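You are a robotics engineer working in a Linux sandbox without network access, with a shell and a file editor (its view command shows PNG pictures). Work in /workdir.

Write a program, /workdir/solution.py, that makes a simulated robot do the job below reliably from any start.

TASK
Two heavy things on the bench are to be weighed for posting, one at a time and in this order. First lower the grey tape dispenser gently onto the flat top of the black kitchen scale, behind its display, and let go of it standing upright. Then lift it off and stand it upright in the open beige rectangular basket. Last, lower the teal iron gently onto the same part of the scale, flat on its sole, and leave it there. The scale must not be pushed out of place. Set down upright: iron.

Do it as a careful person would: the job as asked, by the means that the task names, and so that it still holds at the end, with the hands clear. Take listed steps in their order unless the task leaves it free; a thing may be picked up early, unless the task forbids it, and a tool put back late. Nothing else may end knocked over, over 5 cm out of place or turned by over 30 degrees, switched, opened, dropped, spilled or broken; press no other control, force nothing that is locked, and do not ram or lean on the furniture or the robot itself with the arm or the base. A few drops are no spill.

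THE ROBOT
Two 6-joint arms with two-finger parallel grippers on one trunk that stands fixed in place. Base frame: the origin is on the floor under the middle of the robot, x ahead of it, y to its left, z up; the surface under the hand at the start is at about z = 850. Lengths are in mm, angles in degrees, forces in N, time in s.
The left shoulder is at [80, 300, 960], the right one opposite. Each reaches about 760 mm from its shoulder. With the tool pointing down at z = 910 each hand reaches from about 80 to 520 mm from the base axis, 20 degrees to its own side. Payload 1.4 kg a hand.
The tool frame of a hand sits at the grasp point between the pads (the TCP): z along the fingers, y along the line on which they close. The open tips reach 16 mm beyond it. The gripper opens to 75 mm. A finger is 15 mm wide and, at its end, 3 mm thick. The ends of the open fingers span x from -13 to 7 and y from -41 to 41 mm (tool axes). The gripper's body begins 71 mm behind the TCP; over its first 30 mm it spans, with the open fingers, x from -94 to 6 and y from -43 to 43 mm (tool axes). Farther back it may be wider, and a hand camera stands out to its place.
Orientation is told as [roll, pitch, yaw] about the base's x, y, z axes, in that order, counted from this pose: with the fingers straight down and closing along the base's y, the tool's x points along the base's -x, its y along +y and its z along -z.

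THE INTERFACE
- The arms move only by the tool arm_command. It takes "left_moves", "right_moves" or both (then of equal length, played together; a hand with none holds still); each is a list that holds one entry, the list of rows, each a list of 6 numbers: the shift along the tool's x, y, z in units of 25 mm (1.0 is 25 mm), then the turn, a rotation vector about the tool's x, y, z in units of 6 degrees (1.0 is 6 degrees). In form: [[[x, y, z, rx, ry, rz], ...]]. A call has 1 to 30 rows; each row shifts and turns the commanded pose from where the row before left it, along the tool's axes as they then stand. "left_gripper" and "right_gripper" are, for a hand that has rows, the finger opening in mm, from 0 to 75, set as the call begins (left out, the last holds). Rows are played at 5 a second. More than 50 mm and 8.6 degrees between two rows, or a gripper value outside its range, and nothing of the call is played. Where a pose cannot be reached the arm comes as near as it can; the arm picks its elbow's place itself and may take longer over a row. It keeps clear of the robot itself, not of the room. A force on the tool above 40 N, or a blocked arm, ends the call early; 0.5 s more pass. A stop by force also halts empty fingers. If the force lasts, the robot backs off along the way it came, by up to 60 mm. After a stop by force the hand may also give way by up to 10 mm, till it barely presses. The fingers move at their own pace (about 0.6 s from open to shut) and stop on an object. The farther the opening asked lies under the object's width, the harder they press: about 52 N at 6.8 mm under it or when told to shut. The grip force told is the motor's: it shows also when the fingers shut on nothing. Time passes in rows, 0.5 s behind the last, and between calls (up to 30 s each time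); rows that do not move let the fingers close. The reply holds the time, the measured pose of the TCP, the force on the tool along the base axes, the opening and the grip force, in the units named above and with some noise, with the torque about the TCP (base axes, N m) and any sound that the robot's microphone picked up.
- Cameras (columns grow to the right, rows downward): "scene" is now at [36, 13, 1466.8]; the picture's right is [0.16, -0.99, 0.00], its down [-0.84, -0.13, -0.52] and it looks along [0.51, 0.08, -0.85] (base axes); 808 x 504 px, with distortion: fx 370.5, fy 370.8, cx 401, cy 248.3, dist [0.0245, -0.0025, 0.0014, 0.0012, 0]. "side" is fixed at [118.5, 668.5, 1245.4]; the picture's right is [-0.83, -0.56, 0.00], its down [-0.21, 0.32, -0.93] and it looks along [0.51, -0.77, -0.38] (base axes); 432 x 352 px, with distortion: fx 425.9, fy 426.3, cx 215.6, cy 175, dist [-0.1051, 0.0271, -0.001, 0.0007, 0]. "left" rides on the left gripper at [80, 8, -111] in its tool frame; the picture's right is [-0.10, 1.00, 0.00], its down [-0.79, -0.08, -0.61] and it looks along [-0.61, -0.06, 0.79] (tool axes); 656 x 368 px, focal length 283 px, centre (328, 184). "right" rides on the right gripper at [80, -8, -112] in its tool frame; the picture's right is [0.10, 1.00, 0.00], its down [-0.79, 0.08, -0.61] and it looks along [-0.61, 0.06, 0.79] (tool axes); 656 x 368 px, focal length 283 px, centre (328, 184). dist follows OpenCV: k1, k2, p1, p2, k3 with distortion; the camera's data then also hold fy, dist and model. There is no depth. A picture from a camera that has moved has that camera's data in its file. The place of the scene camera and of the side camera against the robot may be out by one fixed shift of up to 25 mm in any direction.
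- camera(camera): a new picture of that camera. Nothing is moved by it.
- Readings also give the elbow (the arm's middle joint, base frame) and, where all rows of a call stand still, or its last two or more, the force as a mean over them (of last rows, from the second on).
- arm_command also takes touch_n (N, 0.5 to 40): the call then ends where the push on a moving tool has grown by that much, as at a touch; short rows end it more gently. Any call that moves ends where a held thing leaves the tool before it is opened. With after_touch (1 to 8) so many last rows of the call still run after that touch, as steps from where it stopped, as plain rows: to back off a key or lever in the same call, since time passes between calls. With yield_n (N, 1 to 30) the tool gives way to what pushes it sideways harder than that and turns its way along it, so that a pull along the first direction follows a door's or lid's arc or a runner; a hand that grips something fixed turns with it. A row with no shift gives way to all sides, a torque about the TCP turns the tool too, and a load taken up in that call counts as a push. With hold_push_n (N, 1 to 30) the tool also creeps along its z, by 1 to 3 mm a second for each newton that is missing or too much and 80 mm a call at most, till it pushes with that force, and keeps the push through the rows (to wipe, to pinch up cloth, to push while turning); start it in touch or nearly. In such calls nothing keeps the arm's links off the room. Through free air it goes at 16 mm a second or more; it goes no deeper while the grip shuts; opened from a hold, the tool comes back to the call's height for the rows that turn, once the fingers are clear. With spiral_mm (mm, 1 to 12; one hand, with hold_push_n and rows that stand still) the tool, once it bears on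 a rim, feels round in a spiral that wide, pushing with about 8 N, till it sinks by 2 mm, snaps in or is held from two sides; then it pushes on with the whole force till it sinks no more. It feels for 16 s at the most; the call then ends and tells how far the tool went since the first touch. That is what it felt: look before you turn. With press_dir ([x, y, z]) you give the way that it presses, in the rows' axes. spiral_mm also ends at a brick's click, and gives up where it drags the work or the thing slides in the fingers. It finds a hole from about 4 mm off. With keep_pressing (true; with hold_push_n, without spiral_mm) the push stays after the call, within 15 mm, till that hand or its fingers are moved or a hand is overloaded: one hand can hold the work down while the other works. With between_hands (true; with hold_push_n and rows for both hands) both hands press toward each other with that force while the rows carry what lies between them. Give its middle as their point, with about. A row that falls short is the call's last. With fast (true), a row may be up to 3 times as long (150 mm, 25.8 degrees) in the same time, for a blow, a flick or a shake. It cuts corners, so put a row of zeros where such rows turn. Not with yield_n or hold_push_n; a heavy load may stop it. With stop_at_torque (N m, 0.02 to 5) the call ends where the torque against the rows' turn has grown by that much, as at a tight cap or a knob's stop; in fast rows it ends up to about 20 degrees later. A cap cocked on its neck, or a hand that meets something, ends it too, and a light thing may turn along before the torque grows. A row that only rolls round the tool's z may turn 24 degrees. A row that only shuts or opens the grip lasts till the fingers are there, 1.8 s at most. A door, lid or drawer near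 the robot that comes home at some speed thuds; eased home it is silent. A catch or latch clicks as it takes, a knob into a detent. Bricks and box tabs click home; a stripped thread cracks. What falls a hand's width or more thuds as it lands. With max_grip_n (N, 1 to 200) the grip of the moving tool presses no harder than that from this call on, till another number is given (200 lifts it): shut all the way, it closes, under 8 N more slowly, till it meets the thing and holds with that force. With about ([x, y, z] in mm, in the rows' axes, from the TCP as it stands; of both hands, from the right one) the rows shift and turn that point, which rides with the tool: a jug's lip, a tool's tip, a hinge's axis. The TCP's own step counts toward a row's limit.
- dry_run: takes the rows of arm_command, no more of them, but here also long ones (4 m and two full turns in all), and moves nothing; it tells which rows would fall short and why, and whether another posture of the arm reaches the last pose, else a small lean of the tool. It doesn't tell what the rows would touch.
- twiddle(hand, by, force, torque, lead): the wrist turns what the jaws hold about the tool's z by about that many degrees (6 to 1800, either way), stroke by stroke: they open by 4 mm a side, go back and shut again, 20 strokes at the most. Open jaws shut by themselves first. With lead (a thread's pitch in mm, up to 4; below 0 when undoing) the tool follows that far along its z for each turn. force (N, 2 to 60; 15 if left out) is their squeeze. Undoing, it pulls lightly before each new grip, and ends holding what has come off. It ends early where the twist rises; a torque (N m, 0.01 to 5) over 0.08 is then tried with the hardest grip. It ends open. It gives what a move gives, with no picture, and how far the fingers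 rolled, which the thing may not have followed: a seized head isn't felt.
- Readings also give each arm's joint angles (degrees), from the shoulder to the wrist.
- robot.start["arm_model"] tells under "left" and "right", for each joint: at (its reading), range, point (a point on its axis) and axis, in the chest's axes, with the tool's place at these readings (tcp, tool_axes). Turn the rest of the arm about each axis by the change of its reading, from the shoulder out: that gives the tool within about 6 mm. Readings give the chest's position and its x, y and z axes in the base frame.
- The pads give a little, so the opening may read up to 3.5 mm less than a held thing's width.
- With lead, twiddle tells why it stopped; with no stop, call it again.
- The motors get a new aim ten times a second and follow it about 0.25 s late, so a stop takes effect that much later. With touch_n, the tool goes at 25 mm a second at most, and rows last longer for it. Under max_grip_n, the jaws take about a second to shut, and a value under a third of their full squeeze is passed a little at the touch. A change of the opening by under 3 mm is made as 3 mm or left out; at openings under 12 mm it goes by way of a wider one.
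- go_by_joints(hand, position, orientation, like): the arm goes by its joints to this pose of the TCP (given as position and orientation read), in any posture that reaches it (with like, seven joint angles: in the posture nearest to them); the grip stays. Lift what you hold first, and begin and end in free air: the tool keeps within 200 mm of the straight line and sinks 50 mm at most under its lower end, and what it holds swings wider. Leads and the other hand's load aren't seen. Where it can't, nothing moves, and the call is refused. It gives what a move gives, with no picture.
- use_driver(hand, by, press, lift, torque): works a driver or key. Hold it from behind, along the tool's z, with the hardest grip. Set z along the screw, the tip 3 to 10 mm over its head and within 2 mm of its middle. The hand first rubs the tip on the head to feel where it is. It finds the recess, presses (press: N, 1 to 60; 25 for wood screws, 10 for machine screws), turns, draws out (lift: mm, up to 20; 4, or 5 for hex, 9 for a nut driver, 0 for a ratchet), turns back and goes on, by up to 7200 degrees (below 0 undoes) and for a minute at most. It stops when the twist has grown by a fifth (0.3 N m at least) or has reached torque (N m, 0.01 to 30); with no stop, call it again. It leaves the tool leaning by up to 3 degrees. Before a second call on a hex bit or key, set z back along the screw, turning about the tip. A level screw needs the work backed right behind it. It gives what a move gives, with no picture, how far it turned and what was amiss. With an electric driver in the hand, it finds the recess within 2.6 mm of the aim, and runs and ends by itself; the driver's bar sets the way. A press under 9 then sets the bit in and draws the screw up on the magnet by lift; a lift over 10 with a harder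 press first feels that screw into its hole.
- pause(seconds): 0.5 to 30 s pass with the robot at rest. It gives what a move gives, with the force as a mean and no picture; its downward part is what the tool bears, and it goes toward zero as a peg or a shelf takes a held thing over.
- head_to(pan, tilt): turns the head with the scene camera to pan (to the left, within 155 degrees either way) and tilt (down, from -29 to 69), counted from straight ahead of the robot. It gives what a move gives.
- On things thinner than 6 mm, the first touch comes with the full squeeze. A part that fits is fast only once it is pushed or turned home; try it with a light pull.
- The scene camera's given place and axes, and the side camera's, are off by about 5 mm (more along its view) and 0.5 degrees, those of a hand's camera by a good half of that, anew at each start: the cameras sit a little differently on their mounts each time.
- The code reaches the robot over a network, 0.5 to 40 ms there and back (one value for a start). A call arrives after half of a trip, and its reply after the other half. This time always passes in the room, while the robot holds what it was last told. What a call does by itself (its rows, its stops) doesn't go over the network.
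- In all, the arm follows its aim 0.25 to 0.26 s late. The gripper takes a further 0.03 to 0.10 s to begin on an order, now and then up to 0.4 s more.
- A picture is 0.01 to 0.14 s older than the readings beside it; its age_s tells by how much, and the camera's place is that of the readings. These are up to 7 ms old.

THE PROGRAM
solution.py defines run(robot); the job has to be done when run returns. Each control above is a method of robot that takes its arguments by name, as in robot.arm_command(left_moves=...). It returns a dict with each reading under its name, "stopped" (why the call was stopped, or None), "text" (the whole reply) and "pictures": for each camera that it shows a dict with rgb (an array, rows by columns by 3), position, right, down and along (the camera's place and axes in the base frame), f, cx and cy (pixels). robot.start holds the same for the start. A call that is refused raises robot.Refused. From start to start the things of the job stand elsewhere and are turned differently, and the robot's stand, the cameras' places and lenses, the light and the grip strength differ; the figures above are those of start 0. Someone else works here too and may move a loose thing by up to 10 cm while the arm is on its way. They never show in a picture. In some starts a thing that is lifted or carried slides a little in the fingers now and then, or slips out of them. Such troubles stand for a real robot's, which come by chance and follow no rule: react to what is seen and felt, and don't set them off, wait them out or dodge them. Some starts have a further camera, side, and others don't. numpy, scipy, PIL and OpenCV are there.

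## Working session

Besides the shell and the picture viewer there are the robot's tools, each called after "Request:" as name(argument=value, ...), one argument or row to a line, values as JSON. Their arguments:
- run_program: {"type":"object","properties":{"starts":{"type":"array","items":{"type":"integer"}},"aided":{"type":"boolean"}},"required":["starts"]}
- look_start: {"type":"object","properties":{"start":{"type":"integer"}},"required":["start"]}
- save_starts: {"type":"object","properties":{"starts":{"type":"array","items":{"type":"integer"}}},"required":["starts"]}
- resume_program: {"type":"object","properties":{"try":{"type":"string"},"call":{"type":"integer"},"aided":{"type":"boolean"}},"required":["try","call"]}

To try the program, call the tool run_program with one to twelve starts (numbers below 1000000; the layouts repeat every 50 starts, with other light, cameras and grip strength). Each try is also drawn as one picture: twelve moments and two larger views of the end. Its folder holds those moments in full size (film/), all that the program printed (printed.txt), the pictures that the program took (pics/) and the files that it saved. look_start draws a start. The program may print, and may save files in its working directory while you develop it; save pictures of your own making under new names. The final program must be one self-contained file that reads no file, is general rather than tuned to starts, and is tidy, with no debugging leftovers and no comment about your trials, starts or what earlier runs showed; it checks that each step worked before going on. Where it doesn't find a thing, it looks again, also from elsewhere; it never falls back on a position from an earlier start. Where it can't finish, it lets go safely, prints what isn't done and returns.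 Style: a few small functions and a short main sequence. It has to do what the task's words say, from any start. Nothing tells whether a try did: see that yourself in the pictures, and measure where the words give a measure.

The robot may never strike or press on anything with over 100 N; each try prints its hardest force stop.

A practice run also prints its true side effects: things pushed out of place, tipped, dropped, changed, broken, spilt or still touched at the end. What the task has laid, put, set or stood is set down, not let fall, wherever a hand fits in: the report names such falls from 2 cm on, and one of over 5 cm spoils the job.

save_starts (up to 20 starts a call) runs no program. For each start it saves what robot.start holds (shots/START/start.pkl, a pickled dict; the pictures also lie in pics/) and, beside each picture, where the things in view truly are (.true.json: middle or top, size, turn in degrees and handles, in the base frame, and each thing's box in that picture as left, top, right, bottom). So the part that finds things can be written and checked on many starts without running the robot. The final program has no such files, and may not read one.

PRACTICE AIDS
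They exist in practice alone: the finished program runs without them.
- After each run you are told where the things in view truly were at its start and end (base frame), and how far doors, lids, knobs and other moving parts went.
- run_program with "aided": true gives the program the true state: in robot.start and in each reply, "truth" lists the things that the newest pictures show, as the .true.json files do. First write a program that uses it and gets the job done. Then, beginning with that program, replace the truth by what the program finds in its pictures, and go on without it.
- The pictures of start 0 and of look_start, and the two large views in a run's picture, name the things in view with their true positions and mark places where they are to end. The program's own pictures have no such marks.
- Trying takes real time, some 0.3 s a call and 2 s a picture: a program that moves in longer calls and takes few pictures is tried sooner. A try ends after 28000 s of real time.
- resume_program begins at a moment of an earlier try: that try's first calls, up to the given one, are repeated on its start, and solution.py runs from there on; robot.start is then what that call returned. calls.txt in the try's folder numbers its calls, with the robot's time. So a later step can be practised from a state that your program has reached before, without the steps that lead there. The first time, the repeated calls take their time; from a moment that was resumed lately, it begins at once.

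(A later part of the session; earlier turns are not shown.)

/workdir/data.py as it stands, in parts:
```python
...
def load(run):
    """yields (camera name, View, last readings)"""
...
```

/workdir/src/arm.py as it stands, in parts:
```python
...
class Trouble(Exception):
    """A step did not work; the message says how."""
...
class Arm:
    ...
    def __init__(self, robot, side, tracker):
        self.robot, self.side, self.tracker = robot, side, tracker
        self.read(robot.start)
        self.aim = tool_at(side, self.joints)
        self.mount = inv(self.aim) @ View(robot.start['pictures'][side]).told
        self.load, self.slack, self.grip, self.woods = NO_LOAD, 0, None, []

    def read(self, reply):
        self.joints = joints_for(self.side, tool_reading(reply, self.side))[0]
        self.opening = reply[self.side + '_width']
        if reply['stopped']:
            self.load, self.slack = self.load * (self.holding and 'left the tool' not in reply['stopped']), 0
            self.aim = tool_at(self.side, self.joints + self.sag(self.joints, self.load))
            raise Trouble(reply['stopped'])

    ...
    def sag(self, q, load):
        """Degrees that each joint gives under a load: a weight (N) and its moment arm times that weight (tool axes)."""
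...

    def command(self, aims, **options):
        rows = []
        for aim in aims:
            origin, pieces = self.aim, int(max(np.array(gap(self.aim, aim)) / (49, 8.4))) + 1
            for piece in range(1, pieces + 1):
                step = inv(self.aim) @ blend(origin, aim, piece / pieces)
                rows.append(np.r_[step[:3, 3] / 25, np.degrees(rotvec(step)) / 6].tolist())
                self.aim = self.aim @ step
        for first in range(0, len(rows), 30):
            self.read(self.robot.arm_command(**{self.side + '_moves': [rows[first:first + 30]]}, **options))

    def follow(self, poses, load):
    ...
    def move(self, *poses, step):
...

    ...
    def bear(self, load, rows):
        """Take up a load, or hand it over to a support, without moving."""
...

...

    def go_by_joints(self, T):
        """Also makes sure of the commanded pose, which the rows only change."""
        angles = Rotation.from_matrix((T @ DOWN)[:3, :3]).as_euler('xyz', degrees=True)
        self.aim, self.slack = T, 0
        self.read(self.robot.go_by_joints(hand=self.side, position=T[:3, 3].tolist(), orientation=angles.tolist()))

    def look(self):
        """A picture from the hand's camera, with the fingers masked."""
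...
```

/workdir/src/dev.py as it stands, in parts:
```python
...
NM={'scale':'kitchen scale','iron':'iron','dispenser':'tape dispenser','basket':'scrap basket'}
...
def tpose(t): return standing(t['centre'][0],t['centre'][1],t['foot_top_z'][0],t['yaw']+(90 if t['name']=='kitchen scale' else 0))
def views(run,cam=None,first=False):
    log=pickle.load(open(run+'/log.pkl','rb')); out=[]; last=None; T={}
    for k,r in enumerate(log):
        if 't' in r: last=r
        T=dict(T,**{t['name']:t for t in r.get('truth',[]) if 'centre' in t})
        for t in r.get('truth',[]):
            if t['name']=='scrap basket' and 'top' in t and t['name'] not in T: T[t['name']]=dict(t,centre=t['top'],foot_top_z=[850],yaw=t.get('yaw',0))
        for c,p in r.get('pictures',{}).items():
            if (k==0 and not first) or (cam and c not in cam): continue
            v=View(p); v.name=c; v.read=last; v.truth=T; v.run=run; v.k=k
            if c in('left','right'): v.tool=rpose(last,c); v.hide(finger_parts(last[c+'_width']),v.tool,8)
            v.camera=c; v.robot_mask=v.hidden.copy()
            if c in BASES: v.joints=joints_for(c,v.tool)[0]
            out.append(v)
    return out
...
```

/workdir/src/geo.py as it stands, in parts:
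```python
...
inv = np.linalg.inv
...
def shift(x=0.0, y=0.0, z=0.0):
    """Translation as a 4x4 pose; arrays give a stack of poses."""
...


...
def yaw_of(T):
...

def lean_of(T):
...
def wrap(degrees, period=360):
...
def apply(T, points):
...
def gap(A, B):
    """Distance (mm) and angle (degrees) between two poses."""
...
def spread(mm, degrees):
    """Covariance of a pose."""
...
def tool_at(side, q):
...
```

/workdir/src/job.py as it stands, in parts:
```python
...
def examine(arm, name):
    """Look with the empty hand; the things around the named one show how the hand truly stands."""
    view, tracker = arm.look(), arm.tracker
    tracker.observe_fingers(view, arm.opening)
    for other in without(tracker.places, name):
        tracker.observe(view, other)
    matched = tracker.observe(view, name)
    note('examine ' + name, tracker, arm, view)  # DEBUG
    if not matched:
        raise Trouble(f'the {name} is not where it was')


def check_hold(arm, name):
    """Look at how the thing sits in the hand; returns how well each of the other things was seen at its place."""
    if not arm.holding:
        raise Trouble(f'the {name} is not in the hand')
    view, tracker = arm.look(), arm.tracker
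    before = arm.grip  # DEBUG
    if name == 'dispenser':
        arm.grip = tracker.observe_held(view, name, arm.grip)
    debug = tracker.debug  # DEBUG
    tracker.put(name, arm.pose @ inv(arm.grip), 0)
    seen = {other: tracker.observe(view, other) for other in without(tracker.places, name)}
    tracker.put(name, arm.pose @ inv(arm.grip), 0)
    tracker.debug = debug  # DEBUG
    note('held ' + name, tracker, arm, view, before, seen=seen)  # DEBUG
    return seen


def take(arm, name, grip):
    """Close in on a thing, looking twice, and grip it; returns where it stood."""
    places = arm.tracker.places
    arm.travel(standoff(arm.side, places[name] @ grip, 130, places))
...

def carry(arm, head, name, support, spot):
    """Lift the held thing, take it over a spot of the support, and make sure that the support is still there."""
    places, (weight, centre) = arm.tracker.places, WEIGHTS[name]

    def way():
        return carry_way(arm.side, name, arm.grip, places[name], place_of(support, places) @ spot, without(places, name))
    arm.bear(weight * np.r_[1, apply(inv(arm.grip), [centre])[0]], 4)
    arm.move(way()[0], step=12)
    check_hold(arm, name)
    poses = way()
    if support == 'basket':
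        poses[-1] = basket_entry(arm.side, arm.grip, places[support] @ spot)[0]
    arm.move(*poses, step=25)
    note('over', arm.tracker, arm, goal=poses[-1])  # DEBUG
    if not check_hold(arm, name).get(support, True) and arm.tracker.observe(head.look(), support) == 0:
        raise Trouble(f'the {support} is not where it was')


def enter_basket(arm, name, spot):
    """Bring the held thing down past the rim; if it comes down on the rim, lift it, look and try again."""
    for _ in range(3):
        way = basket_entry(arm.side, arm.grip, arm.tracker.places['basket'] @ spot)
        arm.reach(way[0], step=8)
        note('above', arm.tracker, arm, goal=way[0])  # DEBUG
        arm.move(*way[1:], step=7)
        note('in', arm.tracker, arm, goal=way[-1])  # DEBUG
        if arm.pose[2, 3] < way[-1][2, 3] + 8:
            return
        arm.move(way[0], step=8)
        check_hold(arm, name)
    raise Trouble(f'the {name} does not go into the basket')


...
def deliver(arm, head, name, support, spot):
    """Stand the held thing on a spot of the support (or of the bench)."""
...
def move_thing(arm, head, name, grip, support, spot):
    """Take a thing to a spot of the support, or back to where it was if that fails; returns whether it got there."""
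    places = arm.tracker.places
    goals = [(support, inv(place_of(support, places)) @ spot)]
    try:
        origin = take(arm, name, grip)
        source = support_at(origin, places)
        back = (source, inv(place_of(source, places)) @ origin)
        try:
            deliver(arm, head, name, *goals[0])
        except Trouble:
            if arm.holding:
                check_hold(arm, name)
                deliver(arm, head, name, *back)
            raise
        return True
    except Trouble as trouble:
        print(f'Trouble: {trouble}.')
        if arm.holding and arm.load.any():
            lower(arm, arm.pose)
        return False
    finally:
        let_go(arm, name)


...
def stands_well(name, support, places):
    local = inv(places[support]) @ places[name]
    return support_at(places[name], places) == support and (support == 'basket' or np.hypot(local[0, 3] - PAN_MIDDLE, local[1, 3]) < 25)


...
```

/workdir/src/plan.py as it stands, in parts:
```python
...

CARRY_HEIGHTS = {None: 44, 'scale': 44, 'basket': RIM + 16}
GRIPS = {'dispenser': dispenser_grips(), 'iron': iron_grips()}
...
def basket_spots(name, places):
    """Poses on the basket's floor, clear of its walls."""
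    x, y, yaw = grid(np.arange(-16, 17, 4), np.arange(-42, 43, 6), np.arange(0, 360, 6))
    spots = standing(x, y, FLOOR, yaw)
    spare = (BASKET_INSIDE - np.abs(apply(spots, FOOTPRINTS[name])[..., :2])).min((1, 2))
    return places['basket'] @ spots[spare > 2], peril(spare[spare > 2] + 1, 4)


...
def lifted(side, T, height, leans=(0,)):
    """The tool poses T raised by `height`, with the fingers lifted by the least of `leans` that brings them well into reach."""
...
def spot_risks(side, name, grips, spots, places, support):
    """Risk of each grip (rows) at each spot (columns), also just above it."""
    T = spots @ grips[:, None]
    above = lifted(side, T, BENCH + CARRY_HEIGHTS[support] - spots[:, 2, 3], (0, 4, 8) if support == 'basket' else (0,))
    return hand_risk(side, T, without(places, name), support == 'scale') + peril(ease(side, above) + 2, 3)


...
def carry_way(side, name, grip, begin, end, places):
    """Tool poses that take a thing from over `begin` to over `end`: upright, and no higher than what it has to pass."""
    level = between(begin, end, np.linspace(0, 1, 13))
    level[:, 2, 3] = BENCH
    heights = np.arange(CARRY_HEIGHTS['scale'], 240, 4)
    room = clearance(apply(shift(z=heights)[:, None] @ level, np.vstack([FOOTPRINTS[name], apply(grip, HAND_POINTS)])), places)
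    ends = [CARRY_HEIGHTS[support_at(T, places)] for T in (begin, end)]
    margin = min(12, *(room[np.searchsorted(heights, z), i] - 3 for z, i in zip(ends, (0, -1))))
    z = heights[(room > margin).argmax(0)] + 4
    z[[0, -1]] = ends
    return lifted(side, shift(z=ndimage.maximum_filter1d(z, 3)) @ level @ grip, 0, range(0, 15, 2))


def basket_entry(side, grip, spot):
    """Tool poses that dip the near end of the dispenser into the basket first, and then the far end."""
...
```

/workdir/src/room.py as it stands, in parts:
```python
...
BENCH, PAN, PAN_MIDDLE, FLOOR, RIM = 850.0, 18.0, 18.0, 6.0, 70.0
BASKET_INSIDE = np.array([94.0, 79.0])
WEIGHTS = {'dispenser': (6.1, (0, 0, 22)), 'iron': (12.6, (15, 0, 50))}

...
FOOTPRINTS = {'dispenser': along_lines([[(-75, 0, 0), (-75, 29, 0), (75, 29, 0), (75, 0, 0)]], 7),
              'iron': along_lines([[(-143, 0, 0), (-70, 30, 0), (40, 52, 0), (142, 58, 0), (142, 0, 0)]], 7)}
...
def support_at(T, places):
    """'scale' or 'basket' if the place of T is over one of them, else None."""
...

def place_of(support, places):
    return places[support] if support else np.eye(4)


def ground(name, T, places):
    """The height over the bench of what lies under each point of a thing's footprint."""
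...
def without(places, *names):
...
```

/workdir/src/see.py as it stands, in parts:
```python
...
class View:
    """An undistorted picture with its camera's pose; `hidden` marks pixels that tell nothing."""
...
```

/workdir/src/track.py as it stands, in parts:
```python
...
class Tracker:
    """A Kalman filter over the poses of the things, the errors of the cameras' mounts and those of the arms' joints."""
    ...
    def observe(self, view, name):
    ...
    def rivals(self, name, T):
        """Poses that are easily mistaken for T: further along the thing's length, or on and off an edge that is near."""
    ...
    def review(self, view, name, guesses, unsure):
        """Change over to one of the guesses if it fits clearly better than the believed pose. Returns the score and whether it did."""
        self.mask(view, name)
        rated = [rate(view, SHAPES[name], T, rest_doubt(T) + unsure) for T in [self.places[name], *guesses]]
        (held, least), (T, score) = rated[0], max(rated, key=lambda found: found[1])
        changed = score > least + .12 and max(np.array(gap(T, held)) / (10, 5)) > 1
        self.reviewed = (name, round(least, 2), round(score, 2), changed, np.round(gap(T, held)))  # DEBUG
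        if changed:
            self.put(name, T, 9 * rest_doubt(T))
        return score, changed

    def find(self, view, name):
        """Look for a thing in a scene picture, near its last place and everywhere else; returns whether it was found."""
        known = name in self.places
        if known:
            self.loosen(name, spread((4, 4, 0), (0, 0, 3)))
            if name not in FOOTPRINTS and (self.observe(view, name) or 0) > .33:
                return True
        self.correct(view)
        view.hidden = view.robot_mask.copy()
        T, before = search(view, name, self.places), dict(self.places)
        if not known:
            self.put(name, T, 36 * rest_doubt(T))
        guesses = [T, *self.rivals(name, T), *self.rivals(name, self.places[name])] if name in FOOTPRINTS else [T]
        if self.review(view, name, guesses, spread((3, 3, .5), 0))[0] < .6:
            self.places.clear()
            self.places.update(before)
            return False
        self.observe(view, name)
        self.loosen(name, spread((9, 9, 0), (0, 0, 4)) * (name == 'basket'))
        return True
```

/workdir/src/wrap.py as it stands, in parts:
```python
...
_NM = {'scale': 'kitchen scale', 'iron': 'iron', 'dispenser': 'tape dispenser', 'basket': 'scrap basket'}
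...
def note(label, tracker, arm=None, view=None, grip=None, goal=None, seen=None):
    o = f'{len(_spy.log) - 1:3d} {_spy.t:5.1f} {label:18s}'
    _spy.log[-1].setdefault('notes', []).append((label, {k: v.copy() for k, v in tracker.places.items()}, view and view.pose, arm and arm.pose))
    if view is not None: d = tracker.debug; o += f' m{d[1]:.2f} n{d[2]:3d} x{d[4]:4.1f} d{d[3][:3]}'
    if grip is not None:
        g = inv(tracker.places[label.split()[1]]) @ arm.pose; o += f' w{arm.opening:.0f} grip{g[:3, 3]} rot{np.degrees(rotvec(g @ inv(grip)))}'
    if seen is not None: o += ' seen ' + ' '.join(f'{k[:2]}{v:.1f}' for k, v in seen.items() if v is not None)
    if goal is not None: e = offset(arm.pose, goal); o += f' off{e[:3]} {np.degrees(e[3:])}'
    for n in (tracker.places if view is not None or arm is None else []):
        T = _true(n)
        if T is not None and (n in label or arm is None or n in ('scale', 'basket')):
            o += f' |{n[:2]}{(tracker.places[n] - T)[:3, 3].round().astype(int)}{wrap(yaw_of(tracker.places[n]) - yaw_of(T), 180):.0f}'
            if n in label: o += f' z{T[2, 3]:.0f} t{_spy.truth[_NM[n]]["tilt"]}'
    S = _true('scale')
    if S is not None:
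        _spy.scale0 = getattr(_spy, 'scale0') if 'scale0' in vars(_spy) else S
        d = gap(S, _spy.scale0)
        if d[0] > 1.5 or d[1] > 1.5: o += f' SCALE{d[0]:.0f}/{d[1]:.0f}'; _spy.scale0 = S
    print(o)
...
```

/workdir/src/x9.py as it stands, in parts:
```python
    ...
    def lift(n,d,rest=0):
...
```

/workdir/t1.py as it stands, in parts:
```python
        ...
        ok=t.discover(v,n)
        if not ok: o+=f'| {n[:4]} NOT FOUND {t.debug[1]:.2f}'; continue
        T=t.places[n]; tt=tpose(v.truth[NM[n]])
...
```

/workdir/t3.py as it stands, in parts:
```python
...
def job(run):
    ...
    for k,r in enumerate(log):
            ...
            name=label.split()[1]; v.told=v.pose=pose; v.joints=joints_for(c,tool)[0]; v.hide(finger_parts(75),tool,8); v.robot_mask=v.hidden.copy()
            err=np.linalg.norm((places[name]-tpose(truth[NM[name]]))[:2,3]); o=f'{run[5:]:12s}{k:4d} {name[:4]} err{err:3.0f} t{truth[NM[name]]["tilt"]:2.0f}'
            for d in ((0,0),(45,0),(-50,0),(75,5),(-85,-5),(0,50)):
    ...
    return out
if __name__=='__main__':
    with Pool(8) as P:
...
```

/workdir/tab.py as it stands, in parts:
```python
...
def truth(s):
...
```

```bash
cd /workdir && python - <<'EOF'
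def sub(p,a,b):
    s=open(p).read(); assert s.count(a)>=1,(p,a); open(p,'w').write(s.replace(a,b))
sub('src/track.py',"changed = score > least + .12 and","changed = score > max(least + .12, .45) and")
sub('src/track.py',"Returns the score and whether it did.","Returns the best score.")
sub('src/track.py',"        return score, changed\n","        return score\n")
sub('src/track.py',"spread((3, 3, .5), 0))[0] < .6","spread((3, 3, .5), 0)) < .6")
# carry heights
sub('src/plan.py',"CARRY_HEIGHTS = {None: 44, 'scale': 44, 'basket': RIM + 16}","LOW_CARRY, HIGH_CARRY = 44, RIM + 16")
sub('src/plan.py',"BENCH + CARRY_HEIGHTS[support] - spots[:, 2, 3], (0, 4, 8) if support == 'basket' else (0,))","BENCH + LOW_CARRY - spots[:, 2, 3])\n    if support == 'basket':\n        above = lifted(side, T, BENCH + HIGH_CARRY - spots[:, 2, 3], (0, 4, 8))")
sub('src/plan.py',"np.arange(CARRY_HEIGHTS['scale'], 240, 4)","np.arange(LOW_CARRY, 240, 4)")
sub('src/plan.py',"ends = [CARRY_HEIGHTS[support_at(T, places)] for T in (begin, end)]","ends = [LOW_CARRY if np.isin(ground(name, T, places), (0, PAN)).all() else HIGH_CARRY for T in (begin, end)]")
sub('src/plan.py','''    """Poses on the basket's floor, clear of its walls."""
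''','''    """Poses on the basket's floor, clear of its walls; a thing that has fallen in is set down again where it stands."""
    if stands_on('basket', name, places):
        return places[name][None], np.zeros(1)
''')
sub('src/room.py','''def place_of(''','''def stands_on(support, name, places):
    return support_at(places[name], places) == support and lean_of(places[name]) < 7


def place_of(''')
sub('src/arm.py','''        self.opening = reply[self.side + '_width']
        if reply['stopped']:
            self.load, self.slack = self.load * (self.holding and 'left the tool' not in reply['stopped']), 0
            self.aim = tool_at(self.side, self.joints + self.sag(self.joints, self.load))
            raise Trouble(reply['stopped'])''','''        self.opening, self.posture = reply[self.side + '_width'], list(reply[self.side + '_joint angles'])
        return reply['stopped']''')
sub('src/arm.py','''            self.read(self.robot.arm_command(**{self.side + '_moves': [rows[first:first + 30]]}, **options))
''','''            stopped = self.read(self.robot.arm_command(**{self.side + '_moves': [rows[first:first + 30]]}, **options))
            if stopped:
                self.load = self.load * (self.holding and 'left the tool' not in stopped)
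                self.go_by_joints(tool_at(self.side, self.joints + self.sag(self.joints, self.load)), like=self.posture)
                raise Trouble(stopped)
''')
sub('src/arm.py',"def go_by_joints(self, T):","def go_by_joints(self, T, **options):")
sub('src/arm.py',"orientation=angles.tolist()))","orientation=angles.tolist(), **options))")
p='src/job.py'
sub(p,'''    for other in without(tracker.places, name):
        tracker.observe(view, other)
    matched = tracker.observe(view, name)
    note('examine ' + name, tracker, arm, view)  # DEBUG
    if not matched:
        raise''','''    seen = {other: tracker.observe(view, other) for other in without(tracker.places, name)}
    before, score = tracker.places[name], 1
    if name in FOOTPRINTS and not stands_on('basket', name, tracker.places):
        score = tracker.review(view, name, tracker.rivals(name, before), spread(3, 1.5))
        print('      review', tracker.reviewed) if tracker.reviewed[3] or score < .7 else 0  # DEBUG
    moved = gap(tracker.places[name], before)[0] > 20 or score < 0
    matched = tracker.observe(view, name) or (stands_on('basket', name, tracker.places) and seen.get('basket'))
    note('examine ' + name, tracker, arm, view)  # DEBUG
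    if moved or not matched:
        raise''')
s=open(p).read()
a=s.index("def carry("); b=s.index("def enter_basket")
s=s[:a]+'''def lift(arm, name, T):
    """Take up the weight of the held thing and raise the tool to T."""
    weight, centre = WEIGHTS[name]
    arm.bear(weight * np.r_[1, apply(inv(arm.grip), [centre])[0]], 4)
    arm.move(T, step=12)
    check_hold(arm, name)


def carry(arm, head, name, support, spot):
    """Lift the held thing, take it over a spot of the support, and make sure that the support is still there."""
    places = arm.tracker.places

    def way():
        return carry_way(arm.side, name, arm.grip, places[name], place_of(support, places) @ spot, without(places, name))
    lift(arm, name, way()[0])
    poses = way()
    if support == 'basket':
        poses[-1] = basket_entry(arm.side, arm.grip, places[support] @ spot)[0]
    arm.move(*poses, step=25)
    note('over', arm.tracker, arm, goal=poses[-1])  # DEBUG
    if not check_hold(arm, name).get(support, True) and arm.tracker.observe(head.look(), support) == 0:
        raise Trouble(f'the {support} is not where it was')


'''+s[b:]
s=s.replace('''    carry(arm, head, name, support, spot)
    if support == 'basket':
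        enter_basket(arm, name, spot)
''','''    if support == 'basket' and stands_on(support, name, arm.tracker.places):
        lift(arm, name, shift(z=15) @ arm.pose)
    else:
        carry(arm, head, name, support, spot)
        if support == 'basket':
            enter_basket(arm, name, spot)
''')
s=s.replace('''            if arm.holding:
                check_hold(arm, name)
                deliver(arm, head, name, *back)
            raise''','''            check_hold(arm, name) if arm.holding else None
            if arm.holding and (arm.load.any() or RIM in ground(name, places[name], places)):
                deliver(arm, head, name, *back)
            raise''')
s=s.replace("        if arm.holding and arm.load.any():\n            lower","        if arm.holding:\n            lower")
s=s.replace("    return support_at(places[name], places) == support and (support","    return stands_on(support, name, places) and (support")
open(p,'w').write(s)
sub('src/wrap.py',"if T is not None and (n in label or arm is None or n in ('scale', 'basket')):","if T is not None and (n in label or arm is None or n == 'scale'):")
sub('src/wrap.py',"if n in label: o +=","if arm is None and _spy.truth[_NM[n]]['tilt'] + lean_of(tracker.places[n]) > 2: o += f' LEAN{lean_of(tracker.places[n]):.0f}/{_spy.truth[_NM[n]][\"tilt\"]}'\n            if n in label: o +=")
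EOF
sh mk.sh; cat > t4.py <<'EOF'
# replay of the scene surveys from the logs
import sys,time; sys.path.insert(0,'src')
from dev import *
from multiprocessing import Pool
def job(a):
    run,ks=a
    log=pickle.load(open(run+'/log.pkl','rb')); truth={}; out=[]; t=Tracker()
    for k,r in enumerate(log):
        truth.update({t['name']:t for t in r.get('truth',[]) if 'centre' in t})
        if k==0 or 'scene' not in r.get('pictures',{}) or (ks and k not in ks) or not r.get('notes'): continue
        v=View(r['pictures']['scene']); v.camera='scene'; v.robot_mask=v.hidden.copy(); o=f'{run[5:]:12s}{k:4d}'; t0=time.time()
        for n in ('scale','basket','iron','dispenser'):
            f=t.find(v,n)
            if n in FOOTPRINTS:
                d=(inv(t.places['scale'])@t.places[n]-inv(tpose(truth[NM['scale']]))@tpose(truth[NM[n]]))[:2,3] if f else None
                o+=f' | {n[:4]} {t.reviewed[1]:5.2f} {t.reviewed[2]:4.2f} {"C" if t.reviewed[3] else " "} '+(f'e{np.linalg.norm(d):2.0f} yaw{wrap(yaw_of(t.places[n])-truth[NM[n]]["yaw"]):3.0f} lean{lean_of(t.places[n]):2.0f}/{truth[NM[n]]["tilt"]}' if f else 'NOT FOUND')
        out.append(o+f' {time.time()-t0:.0f}s')
    return out
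if __name__=='__main__':
    with Pool(2) as P:
        for out in P.map(job,[(r,[int(k) for k in a.split(':')[1].split(',')] if ':' in a else None) for a in sys.argv[1:] for r in sorted(glob.glob('runs/'+a.split(':')[0]+'*'))],1): print('\n'.join(out))
EOF
export OMP_NUM_THREADS=1 OPENBLAS_NUM_THREADS=1; time python t4.py 020_start3:8,41,70,258,272 020_start58:8,50,82,98,124 020_start0:8,132,157,202
```

```text
020_start3     8 | iron  1.67 1.67   e 4 yaw  2 lean 0/0 | disp  1.37 1.37   e 4 yaw  1 lean 0/0 8s
020_start3    41 | iron  1.70 1.70   e 5 yaw  1 lean 0/0 | disp  1.34 1.40   e10 yaw  3 lean 0/7 6s
020_start3    70 | iron  1.70 1.70   e 5 yaw  1 lean 0/0 | disp -0.96 0.88 C e 3 yaw  0 lean 0/0 6s
020_start3   258 | iron  1.71 1.71   e 5 yaw  1 lean 1/0 | disp -0.56 1.40 C e13 yaw -0 lean25/25 6s
020_start3   272 | iron  1.71 1.71   e 5 yaw  1 lean 1/0 | disp  1.41 1.41   e13 yaw -0 lean25/25 5s
020_start58    8 | iron  0.87 1.28 C e 6 yaw  0 lean 0/0 | disp  1.36 1.36   e 6 yaw  0 lean 0/0 7s
020_start58   50 | iron  1.31 1.31   e 6 yaw  0 lean 0/0 | disp -1.01 0.94 C e 3 yaw  0 lean 0/0 6s
020_start58   82 | iron  1.31 1.31   e 6 yaw  0 lean 0/0 | disp -0.42 1.00 C e 9 yaw  0 lean 0/0 6s
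020_start58   98 | iron -0.17 1.37 C e 8 yaw  0 lean 0/0 | disp  1.21 1.22   e 9 yaw  0 lean 0/0 5s
020_start58  124 | iron -1.00 1.67 C e 1 yaw  1 lean 0/0 | disp  1.22 1.22   e 9 yaw  0 lean 0/0 5s
020_start0     8 | iron  1.63 1.63   e 6 yaw -1 lean 0/0 | disp  1.38 1.38   e 3 yaw  0 lean 0/0 6s
020_start0   132 | iron  1.63 1.63   e 6 yaw -1 lean 0/0 | disp -0.98 0.57 C NOT FOUND 5s
020_start0   157 | iron -0.99 1.64 C e 0 yaw -1 lean 0/0 | disp -0.98 0.56 C NOT FOUND 6s
020_start0   202 | iron -0.07 1.71 C e 2 yaw -1 lean 0/0 | disp -0.98 0.56 C NOT FOUND 6s
real	0m55.997s
user	1m26.671s
sys	0m0.488s
```

```bash
cd /workdir && ls && wc -l src/*.py && cat mk.sh && cat src/geo.py src/shapes.py src/room.py
```

```text
a1.py
a2.py
a3.py
a4.py
a5.py
a6.py
a7.py
a8.py
a9.py
b1.py
b2.py
c1.py
c2.py
c3.py
c4.py
c5.py
calib.py
cstat.py
data.py
fr.py
hc.py
kin.py
lag.py
lag2.py
lg.py
lj.py
mk.sh
models.py
mont.py
o.sh
old
p1.py
p2.py
pics
runs
shots
showc.py
solution.py
src
start0
t1.py
t2.py
t3.py
t4.py
tab.py
tmp
vis.py
vw.py
x1.py
x2.py
x3.py
x4.py
x5.py
x6.py
x7.py
x8.py
xlib.py
  141 src/arm.py
   36 src/cal.py
   30 src/dev.py
  161 src/geo.py
  253 src/job.py
  122 src/plan.py
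   98 src/room.py
  224 src/see.py
   78 src/shapes.py
  140 src/track.py
   48 src/wrap.py
   25 src/x9.py
   66 src/xarm.py
 1422 total
cd /workdir/src
cat geo.py shapes.py room.py plan.py see.py track.py arm.py job.py | sed -E 's/^from (geo|shapes|room|plan|see|track|arm) import \*$/\n/' > /workdir/tmp/all.py
if [ "$1" = final ]; then grep -v '# DEBUG$' /workdir/tmp/all.py > /workdir/solution.py; else cat /workdir/tmp/all.py wrap.py $1 > /workdir/solution.py; fi
import cv2
import numpy as np
from scipy import ndimage
from scipy.linalg import block_diag
from scipy.optimize import linprog
from scipy.spatial import ConvexHull
from scipy.spatial.transform import Rotation

inv = np.linalg.inv
DOWN = np.diag([-1.0, 1.0, -1.0, 1.0])


def shift(x=0.0, y=0.0, z=0.0):
    """Translation as a 4x4 pose; arrays give a stack of poses."""
    xyz = np.stack(np.broadcast_arrays(x, y, z), -1)
    T = np.tile(np.eye(4), xyz.shape[:-1] + (1, 1))
    T[..., :3, 3] = xyz
    return T


def turn(axis, degrees):
    """Rotation about 'x', 'y' or 'z' as a 4x4 pose; an array gives a stack of poses."""
    a = np.radians(degrees)
    i, j = {'x': (1, 2), 'y': (2, 0), 'z': (0, 1)}[axis]
    T = np.tile(np.eye(4), np.shape(a) + (1, 1))
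    T[..., i, i] = T[..., j, j] = np.cos(a)
    T[..., j, i], T[..., i, j] = np.sin(a), -np.sin(a)
    return T


def frame(position, rotvec):
    T = shift(*position)
    T[:3, :3] = Rotation.from_rotvec(rotvec).as_matrix()
    return T


def rotvec(T):
    return Rotation.from_matrix(T[:3, :3]).as_rotvec()


def standing(x, y, z, yaw):
    return shift(x, y, z) @ turn('z', yaw)


def yaw_of(T):
    return np.degrees(np.arctan2(T[..., 1, 0], T[..., 0, 0]))


def lean_of(T):
    return np.degrees(np.arccos(np.clip(T[..., 2, 2], -1, 1)))


def wrap(degrees, period=360):
    return (degrees + period / 2) % period - period / 2


def apply(T, points):
    return np.asarray(points, float) @ np.swapaxes(T[..., :3, :3], -1, -2) + T[..., None, :3, 3]


def gap(A, B):
    """Distance (mm) and angle (degrees) between two poses."""
    return np.linalg.norm(A[:3, 3] - B[:3, 3]), np.degrees(np.linalg.norm(rotvec(inv(A) @ B)))


def blend(A, B, share):
    T = A @ frame((0, 0, 0), share * rotvec(inv(A) @ B))
    T[:3, 3] = A[:3, 3] + share * (B[:3, 3] - A[:3, 3])
    return T


def offset(A, B):
    """The shift (mm) and the turn (rad) about its own place that take the pose B to A."""
    return np.r_[A[:3, 3] - B[:3, 3], rotvec(A @ inv(B))]


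def displaced(T, change):
    return frame(T[:3, 3] + change[:3], change[3:]) @ shift(*-T[:3, 3]) @ T


def lever(A, B):
    """Turns a small shift and turn at the pose A into those at the pose B that rides with it."""
    matrix = np.eye(6)
    matrix[:3, 3:] = np.cross(np.eye(3), B[:3, 3] - A[:3, 3]).T
    return matrix


def spread(mm, degrees):
    """Covariance of a pose."""
    return np.diag(np.r_[np.broadcast_to(mm, 3), np.radians(np.broadcast_to(degrees, 3))] ** 2)


def grid(*axes):
    return [a.ravel() for a in np.meshgrid(*axes, indexing='ij')]


# ---------------------------------------------------------------- arm geometry

BASES = {'left': np.array([60.0, 300.0, 960.0]), 'right': np.array([60.0, -300.0, 960.0])}
SHOULDER, UPPER_ARM, FOREARM, WRIST, HAND, HAND_OFFSET, ELBOW_BEND = 20.0, 264.0, 252.2, 74.0, 166.3, 44.0, 13.76
JOINT_LOW = np.array([-120, -88, 0, -88, -88, -118])
JOINT_HIGH = np.array([120, 118, 175, 88, 88, 118])


def link_frames(side, q):
    """Frames at the six joints and at the TCP."""
    steps = [shift(*BASES[side]) @ turn('z', q[0]), shift(SHOULDER) @ turn('y', q[1]),
             shift(z=UPPER_ARM) @ turn('y', q[2] - ELBOW_BEND), shift(z=FOREARM) @ turn('y', q[3] + ELBOW_BEND),
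             shift(z=WRIST) @ turn('x', -q[4]), turn('z', q[5]), shift(HAND_OFFSET, 0, HAND)]
    frames = [steps[0]]
    for step in steps[1:]:
        frames.append(frames[-1] @ step)
    return frames


def jacobian(side, q):
    """TCP motion (mm, rad) per radian of each joint."""
    frames = link_frames(side, q)
    axes = np.array([F[:3, i] for F, i in zip(frames, (2, 1, 1, 1, 0, 2))]) * [[1], [1], [1], [1], [-1], [1]]
    levers = frames[-1][:3, 3] - np.array([F[:3, 3] for F in frames[:6]])
    return np.hstack([np.cross(axes, levers), axes]).T


def tool_at(side, q):
    return link_frames(side, q)[-1]


def joints_for(side, T):
    """Joint angles for a TCP pose (or a stack of them), and the mm of stretch that the arm has left."""
    x, y, z = (T[..., :3, i] for i in range(3))
    w = T[..., :3, 3] - HAND * z - HAND_OFFSET * x - BASES[side]
    azimuth = np.arctan2(w[..., 1], w[..., 0])
    c, s = np.cos(azimuth), np.sin(azimuth)
    pitch = np.arctan2(z[..., 0] * c + z[..., 1] * s, z[..., 2]) % (2 * np.pi)
    out = np.hypot(w[..., 0], w[..., 1]) - SHOULDER - WRIST * np.sin(pitch)
    up = w[..., 2] - WRIST * np.cos(pitch)
    span = np.hypot(out, up)
    elbow = np.arccos(np.clip((span ** 2 - UPPER_ARM ** 2 - FOREARM ** 2) / (2 * UPPER_ARM * FOREARM), -1, 1))
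    shoulder = np.arctan2(out, up) - np.arctan2(FOREARM * np.sin(elbow), UPPER_ARM + FOREARM * np.cos(elbow))
    elbow = elbow + np.radians(ELBOW_BEND)
    swing = np.arcsin(np.clip(z[..., 1] * c - z[..., 0] * s, -1, 1))
    across = np.stack([-np.cos(pitch) * c, -np.cos(pitch) * s, np.sin(pitch)], -1)
    roll = np.arctan2((y * across).sum(-1), -(x * across).sum(-1))
    q = np.stack([azimuth, shoulder, elbow, pitch - shoulder - elbow, swing, roll], -1)
    return np.degrees(q), UPPER_ARM + FOREARM - span


def ease(side, T):
    """How far a TCP pose is inside the arm's reach: the least of spare stretch (mm) and spare joint travel (degrees)."""
    q, stretch = joints_for(side, T)
    return np.minimum(stretch, np.minimum(q - JOINT_LOW, JOINT_HIGH - q).min(-1))


def reachable(side, T):
    """T, or else the pose at its place that leans outward just enough for the arm to reach it."""
    if ease(side, T) >= 0:
        return T
    x, y, _ = T[:3, 3] - BASES[side]
    axis = np.array([0, 0, 0, y, -x, 0]) / np.hypot(x, y)
    options = np.array([displaced(T, lean * axis) for lean in np.radians(np.arange(0, 35, .5))])
    return options[np.minimum(ease(side, options), 0).argmax()]
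from geo import *
# ---------------------------------------------------------------- shapes of the things


class Part:
    """A convex piece of one colour."""

    def __init__(self, colour, points):
        points = np.array(points, float)
        hull = ConvexHull(points)
        self.colour = colour
        self.points = points[hull.vertices]
        self.planes = np.unique(hull.equations.round(5), axis=0)


def box(xs, ys, zs):
    return [(x, y, z) for x in xs for y in ys for z in zs]


def slab(profile, ys):
    return [(x, y, z) for x, z in profile for y in ys]


def disc(x, z, radius, corners):
    a = np.arange(corners) * 2 * np.pi / corners
    return list(zip(x + radius * np.cos(a), z + radius * np.sin(a)))


def rounded(half_x, half_y, radius, zs):
    return [(sx * (half_x - radius + radius * np.cos(a)), sy * (half_y - radius + radius * np.sin(a)), z)
            for sx in (1, -1) for sy in (1, -1) for a in np.linspace(0, np.pi / 2, 5) for z in zs]


def ball(centre, radius):
    k = np.arange(60) + 0.5
    z = 1 - k / 30
    ring = np.sqrt(1 - z * z)
    return list(np.array(centre) + radius * np.c_[ring * np.cos(k * 2.4), ring * np.sin(k * 2.4), z])


def dispenser_parts():
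    """Origin under its middle, x toward the end with the roll."""
    cheek = ([(-74, 1), (-74, 52), (-63, 52), (-49, 33), (-49, 1)], [(-74, 1), (-74, 31), (28, 31), (28, 1)],
             [(-14, 1), (-14, 31), (28, 47), (44, 47), (74, 25), (74, 1)])
    grey = [slab(piece, ys) for piece in cheek for ys in ((20, 28.4), (-28.4, -20))]
    grey += [box((-74, 74), (-28, 28), (1, 14)), box((-74, -58), (-20, 20), (1, 55)), box((66, 74), (-28, 28), (1, 20))]
    tape = [slab(disc(28, 38, 34, 20), (-9.8, 9.8)), slab([(-68, 56), (-68, 55.5), (23, 71.5), (23, 71)], (-9.8, 9.8))]
    return ([Part('grey', p) for p in grey] + [Part('tape', p) for p in tape]
            + [Part('black', slab(disc(28, 38, 16.3, 12), (-23.3, 23.3)))])


def iron_parts():
    """Origin under its middle, x toward the heel."""
    skirt = [(-143, 1, 11), (-110, 16, 11), (-70, 30, 11), (-20, 42, 11), (40, 52, 11), (90, 57, 11), (139, 58, 11)]
    back = [(-125, 2, 46), (-105, 5, 60), (-67, 9, 74), (-20, 17, 76), (40, 33, 70), (90, 36, 69), (139, 45, 62)]
    handle = [(-80, 0, 50), (-59, 0, 116), (-40, 0, 129), (87, 0, 129), (120, 0, 108), (127, 0, 50)]
    knobs = [(15, 0, 20, (74, 82)), (-39, 8, 5.5, (138, 148.5)), (-39, -8, 5.5, (138, 148.5))]
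    return ([Part('teal', [(x, s * y, z) for x, y, z in skirt + back for s in (1, -1)])]
            + [Part('handle', ball(a, 16) + ball(b, 16)) for a, b in zip(handle, handle[1:])]
            + [Part('deep', [(*p, z) for p in disc(x, y, r, 14) for z in zs]) for x, y, r, zs in knobs])


def finger_parts(opening):
    """Both fingers and the rail that they run on, in tool axes."""
    h = opening / 2
    finger = [(7, h, 16), (-11, h, 12), (7, h + 3, 16), (-11, h + 3, 12), (7, h, -71), (-50, h, -71), (-50, h + 23, -71),
              (7, h + 23, -71), (7, h + 23, -60)]
    return [Part('finger', np.array(finger) * [1, s, 1]) for s in (1, -1)] + [Part('finger', box((-94, 8), (-45, 45), (-101, -69)))]


def fingertip_parts(opening):
    h = opening / 2
    tip = [(4.9, h, 16), (4.9, h + 2.7, 16), (-6.6, h, 15), (7, h + 6.6, -14), (-30.8, h, -14), (7, h, -14), (-42.8, h, -44), (7, h, -44)]
    return [Part('finger', np.array(tip) * [1, s, 1]) for s in (1, -1)]


SHAPES = {'scale': [Part('plate', rounded(110, 85, 18.8, (15.5, 18))), Part('display', box((-98.4, -73.6), (-31.4, 31.4), (17, 18.8)))],
          'iron': iron_parts(), 'dispenser': dispenser_parts(), 'basket': [Part('beige', rounded(100, 85, 10, (0, 70)))]}
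from shapes import *
# ---------------------------------------------------------------- clearances

BENCH, PAN, PAN_MIDDLE, FLOOR, RIM = 850.0, 18.0, 18.0, 6.0, 70.0
BASKET_INSIDE = np.array([94.0, 79.0])
WEIGHTS = {'dispenser': (6.1, (0, 0, 22)), 'iron': (12.6, (15, 0, 50))}


def along_lines(lines, spacing):
    """Points along polylines and along their mirror images in y."""
    points = np.concatenate([np.linspace(a, b, int(np.linalg.norm(np.subtract(a, b)) / spacing) + 2)
                             for line in lines for a, b in zip(line, line[1:])])
    return np.vstack([points, points * [1, -1, 1]])


OPEN_FINGERS = along_lines([[(7, 37, -71), (7, 37, 16), (7, 41, 16), (7, 60, -60)], [(-11, 39, 12), (-50, 60, -71)]], 7)
GRIPPER_BODY = along_lines([[(7, 0, -71), (7, 45, -71), (-94, 45, -71), (-94, 0, -71)], [(-94, 45, -71), (-80, 45, -170), (7, 45, -140)],
                            [(7, 25, -100), (97, 29, -98), (111, 29, -116), (78, 29, -142)], [(97, 0, -98), (111, 0, -116)]], 22)
HAND_POINTS = np.vstack([OPEN_FINGERS, GRIPPER_BODY])
FOOTPRINTS = {'dispenser': along_lines([[(-75, 0, 0), (-75, 29, 0), (75, 29, 0), (75, 0, 0)]], 7),
              'iron': along_lines([[(-143, 0, 0), (-70, 30, 0), (40, 52, 0), (142, 58, 0), (142, 0, 0)]], 7)}
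SOLIDS = {'dispenser': [Part('', box((-75, 75), (-29, 29), (0, 72)))],
          'scale': [Part('', box((-110, 110), (-85, 85), (-20, PAN)))],
          'display': [Part('', box((-110, -73), (-66, 33), (0, 40)))],
          'basket': [Part('', box((s * 94, s * 100), (-85, 85), (-20, RIM))) for s in (1, -1)]
          + [Part('', box((-100, 100), (s * 79, s * 85), (-20, RIM))) for s in (1, -1)],
          'iron': [SHAPES['iron'][0], Part('', box((-5, 35), (-20, 20), (74, 82))), Part('', box((-46, -33), (-14, 14), (138, 149))),
                   Part('', box((-55, 103), (-16, 16), (113, 145))),
                   Part('', slab([(-96, 50), (-64, 50), (-40, 113), (-40, 145), (-72, 126)], (-16, 16))),
                   Part('', slab([(111, 50), (143, 50), (136, 116), (95, 145), (87, 113)], (-16, 16)))]}


def clearance(points, places):
    """The least distance (mm) of each set of points from the things at `places`."""
    least = np.full(points.shape[:-2], 100.0)
    for name, T in places.items():
        local = apply(inv(T), points)
        for part in SOLIDS[name]:
            near = ((local > part.points.min(0) - 50) & (local < part.points.max(0) + 50)).all(-1)
            distance = np.full(near.shape, 100.0)
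            distance[near] = (local[near] @ part.planes[:, :3].T + part.planes[:, 3]).max(1)
            least = np.minimum(least, distance.min(-1))
    return least


def support_at(T, places):
    """'scale' or 'basket' if the place of T is over one of them, else None."""
    over = [name for name in ('scale', 'basket') if name in places and (np.abs((inv(places[name]) @ T)[:2, 3]) < (100, 85)).all()]
    return over[0] if over else None


def stands_on(support, name, places):
    return support_at(places[name], places) == support and lean_of(places[name]) < 7


def place_of(support, places):
    return places[support] if support else np.eye(4)


def ground(name, T, places):
    """The height over the bench of what lies under each point of a thing's footprint."""
    heights = np.zeros(len(FOOTPRINTS[name]))
    for support, half, height in (('scale', (110, 85), PAN), ('basket', (101, 86), RIM), ('basket', BASKET_INSIDE - 1, FLOOR)):
        if support in places:
            heights[(np.abs(apply(inv(places[support]) @ T, FOOTPRINTS[name])[:, :2]) < half).all(1)] = height
    return heights


def resting(name, T, places):
    """The pose that a thing takes at the place of T: level, or leaning if it is partly on the scale or on the basket's rim."""
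    T = standing(T[0, 3], T[1, 3], BENCH, yaw_of(T))
    if name not in FOOTPRINTS:
        return T
    heights = ground(name, T, places)
    if np.ptp(heights) == 0:
        return T @ shift(z=heights[0])
    points = np.c_[np.ones(len(heights)), FOOTPRINTS[name][:, :2]]
    z, pitch, roll = linprog((1, WEIGHTS[name][1][0], 0), -points, -heights, bounds=(None, None)).x
    return T @ shift(z=z) @ turn('y', -np.degrees(np.arctan(pitch))) @ turn('x', np.degrees(np.arctan(roll)))


def without(places, *names):
    return {name: T for name, T in places.items() if name not in names}


def peril(spare, scale):
    """About 1 at a limit, falling toward 0 with room to spare."""
    return np.exp(np.minimum(-spare / scale, 5))


def hand_risk(side, T, places, on_scale=False):
    """Risk of an open hand at each of the poses T, from the end of the arm's reach and from things near it."""
    risk = np.array(peril(ease(side, T) + 2, 3))
    near = risk < 3
    body, fingers = apply(T[near], GRIPPER_BODY), apply(T[near], OPEN_FINGERS)
    risk[near] += (peril(np.minimum(clearance(body, places), body[..., 2].min(-1) - BENCH), 4)
                   + peril(clearance(fingers, without(places, 'scale') if on_scale else places) + 2, 4))
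    return risk
```

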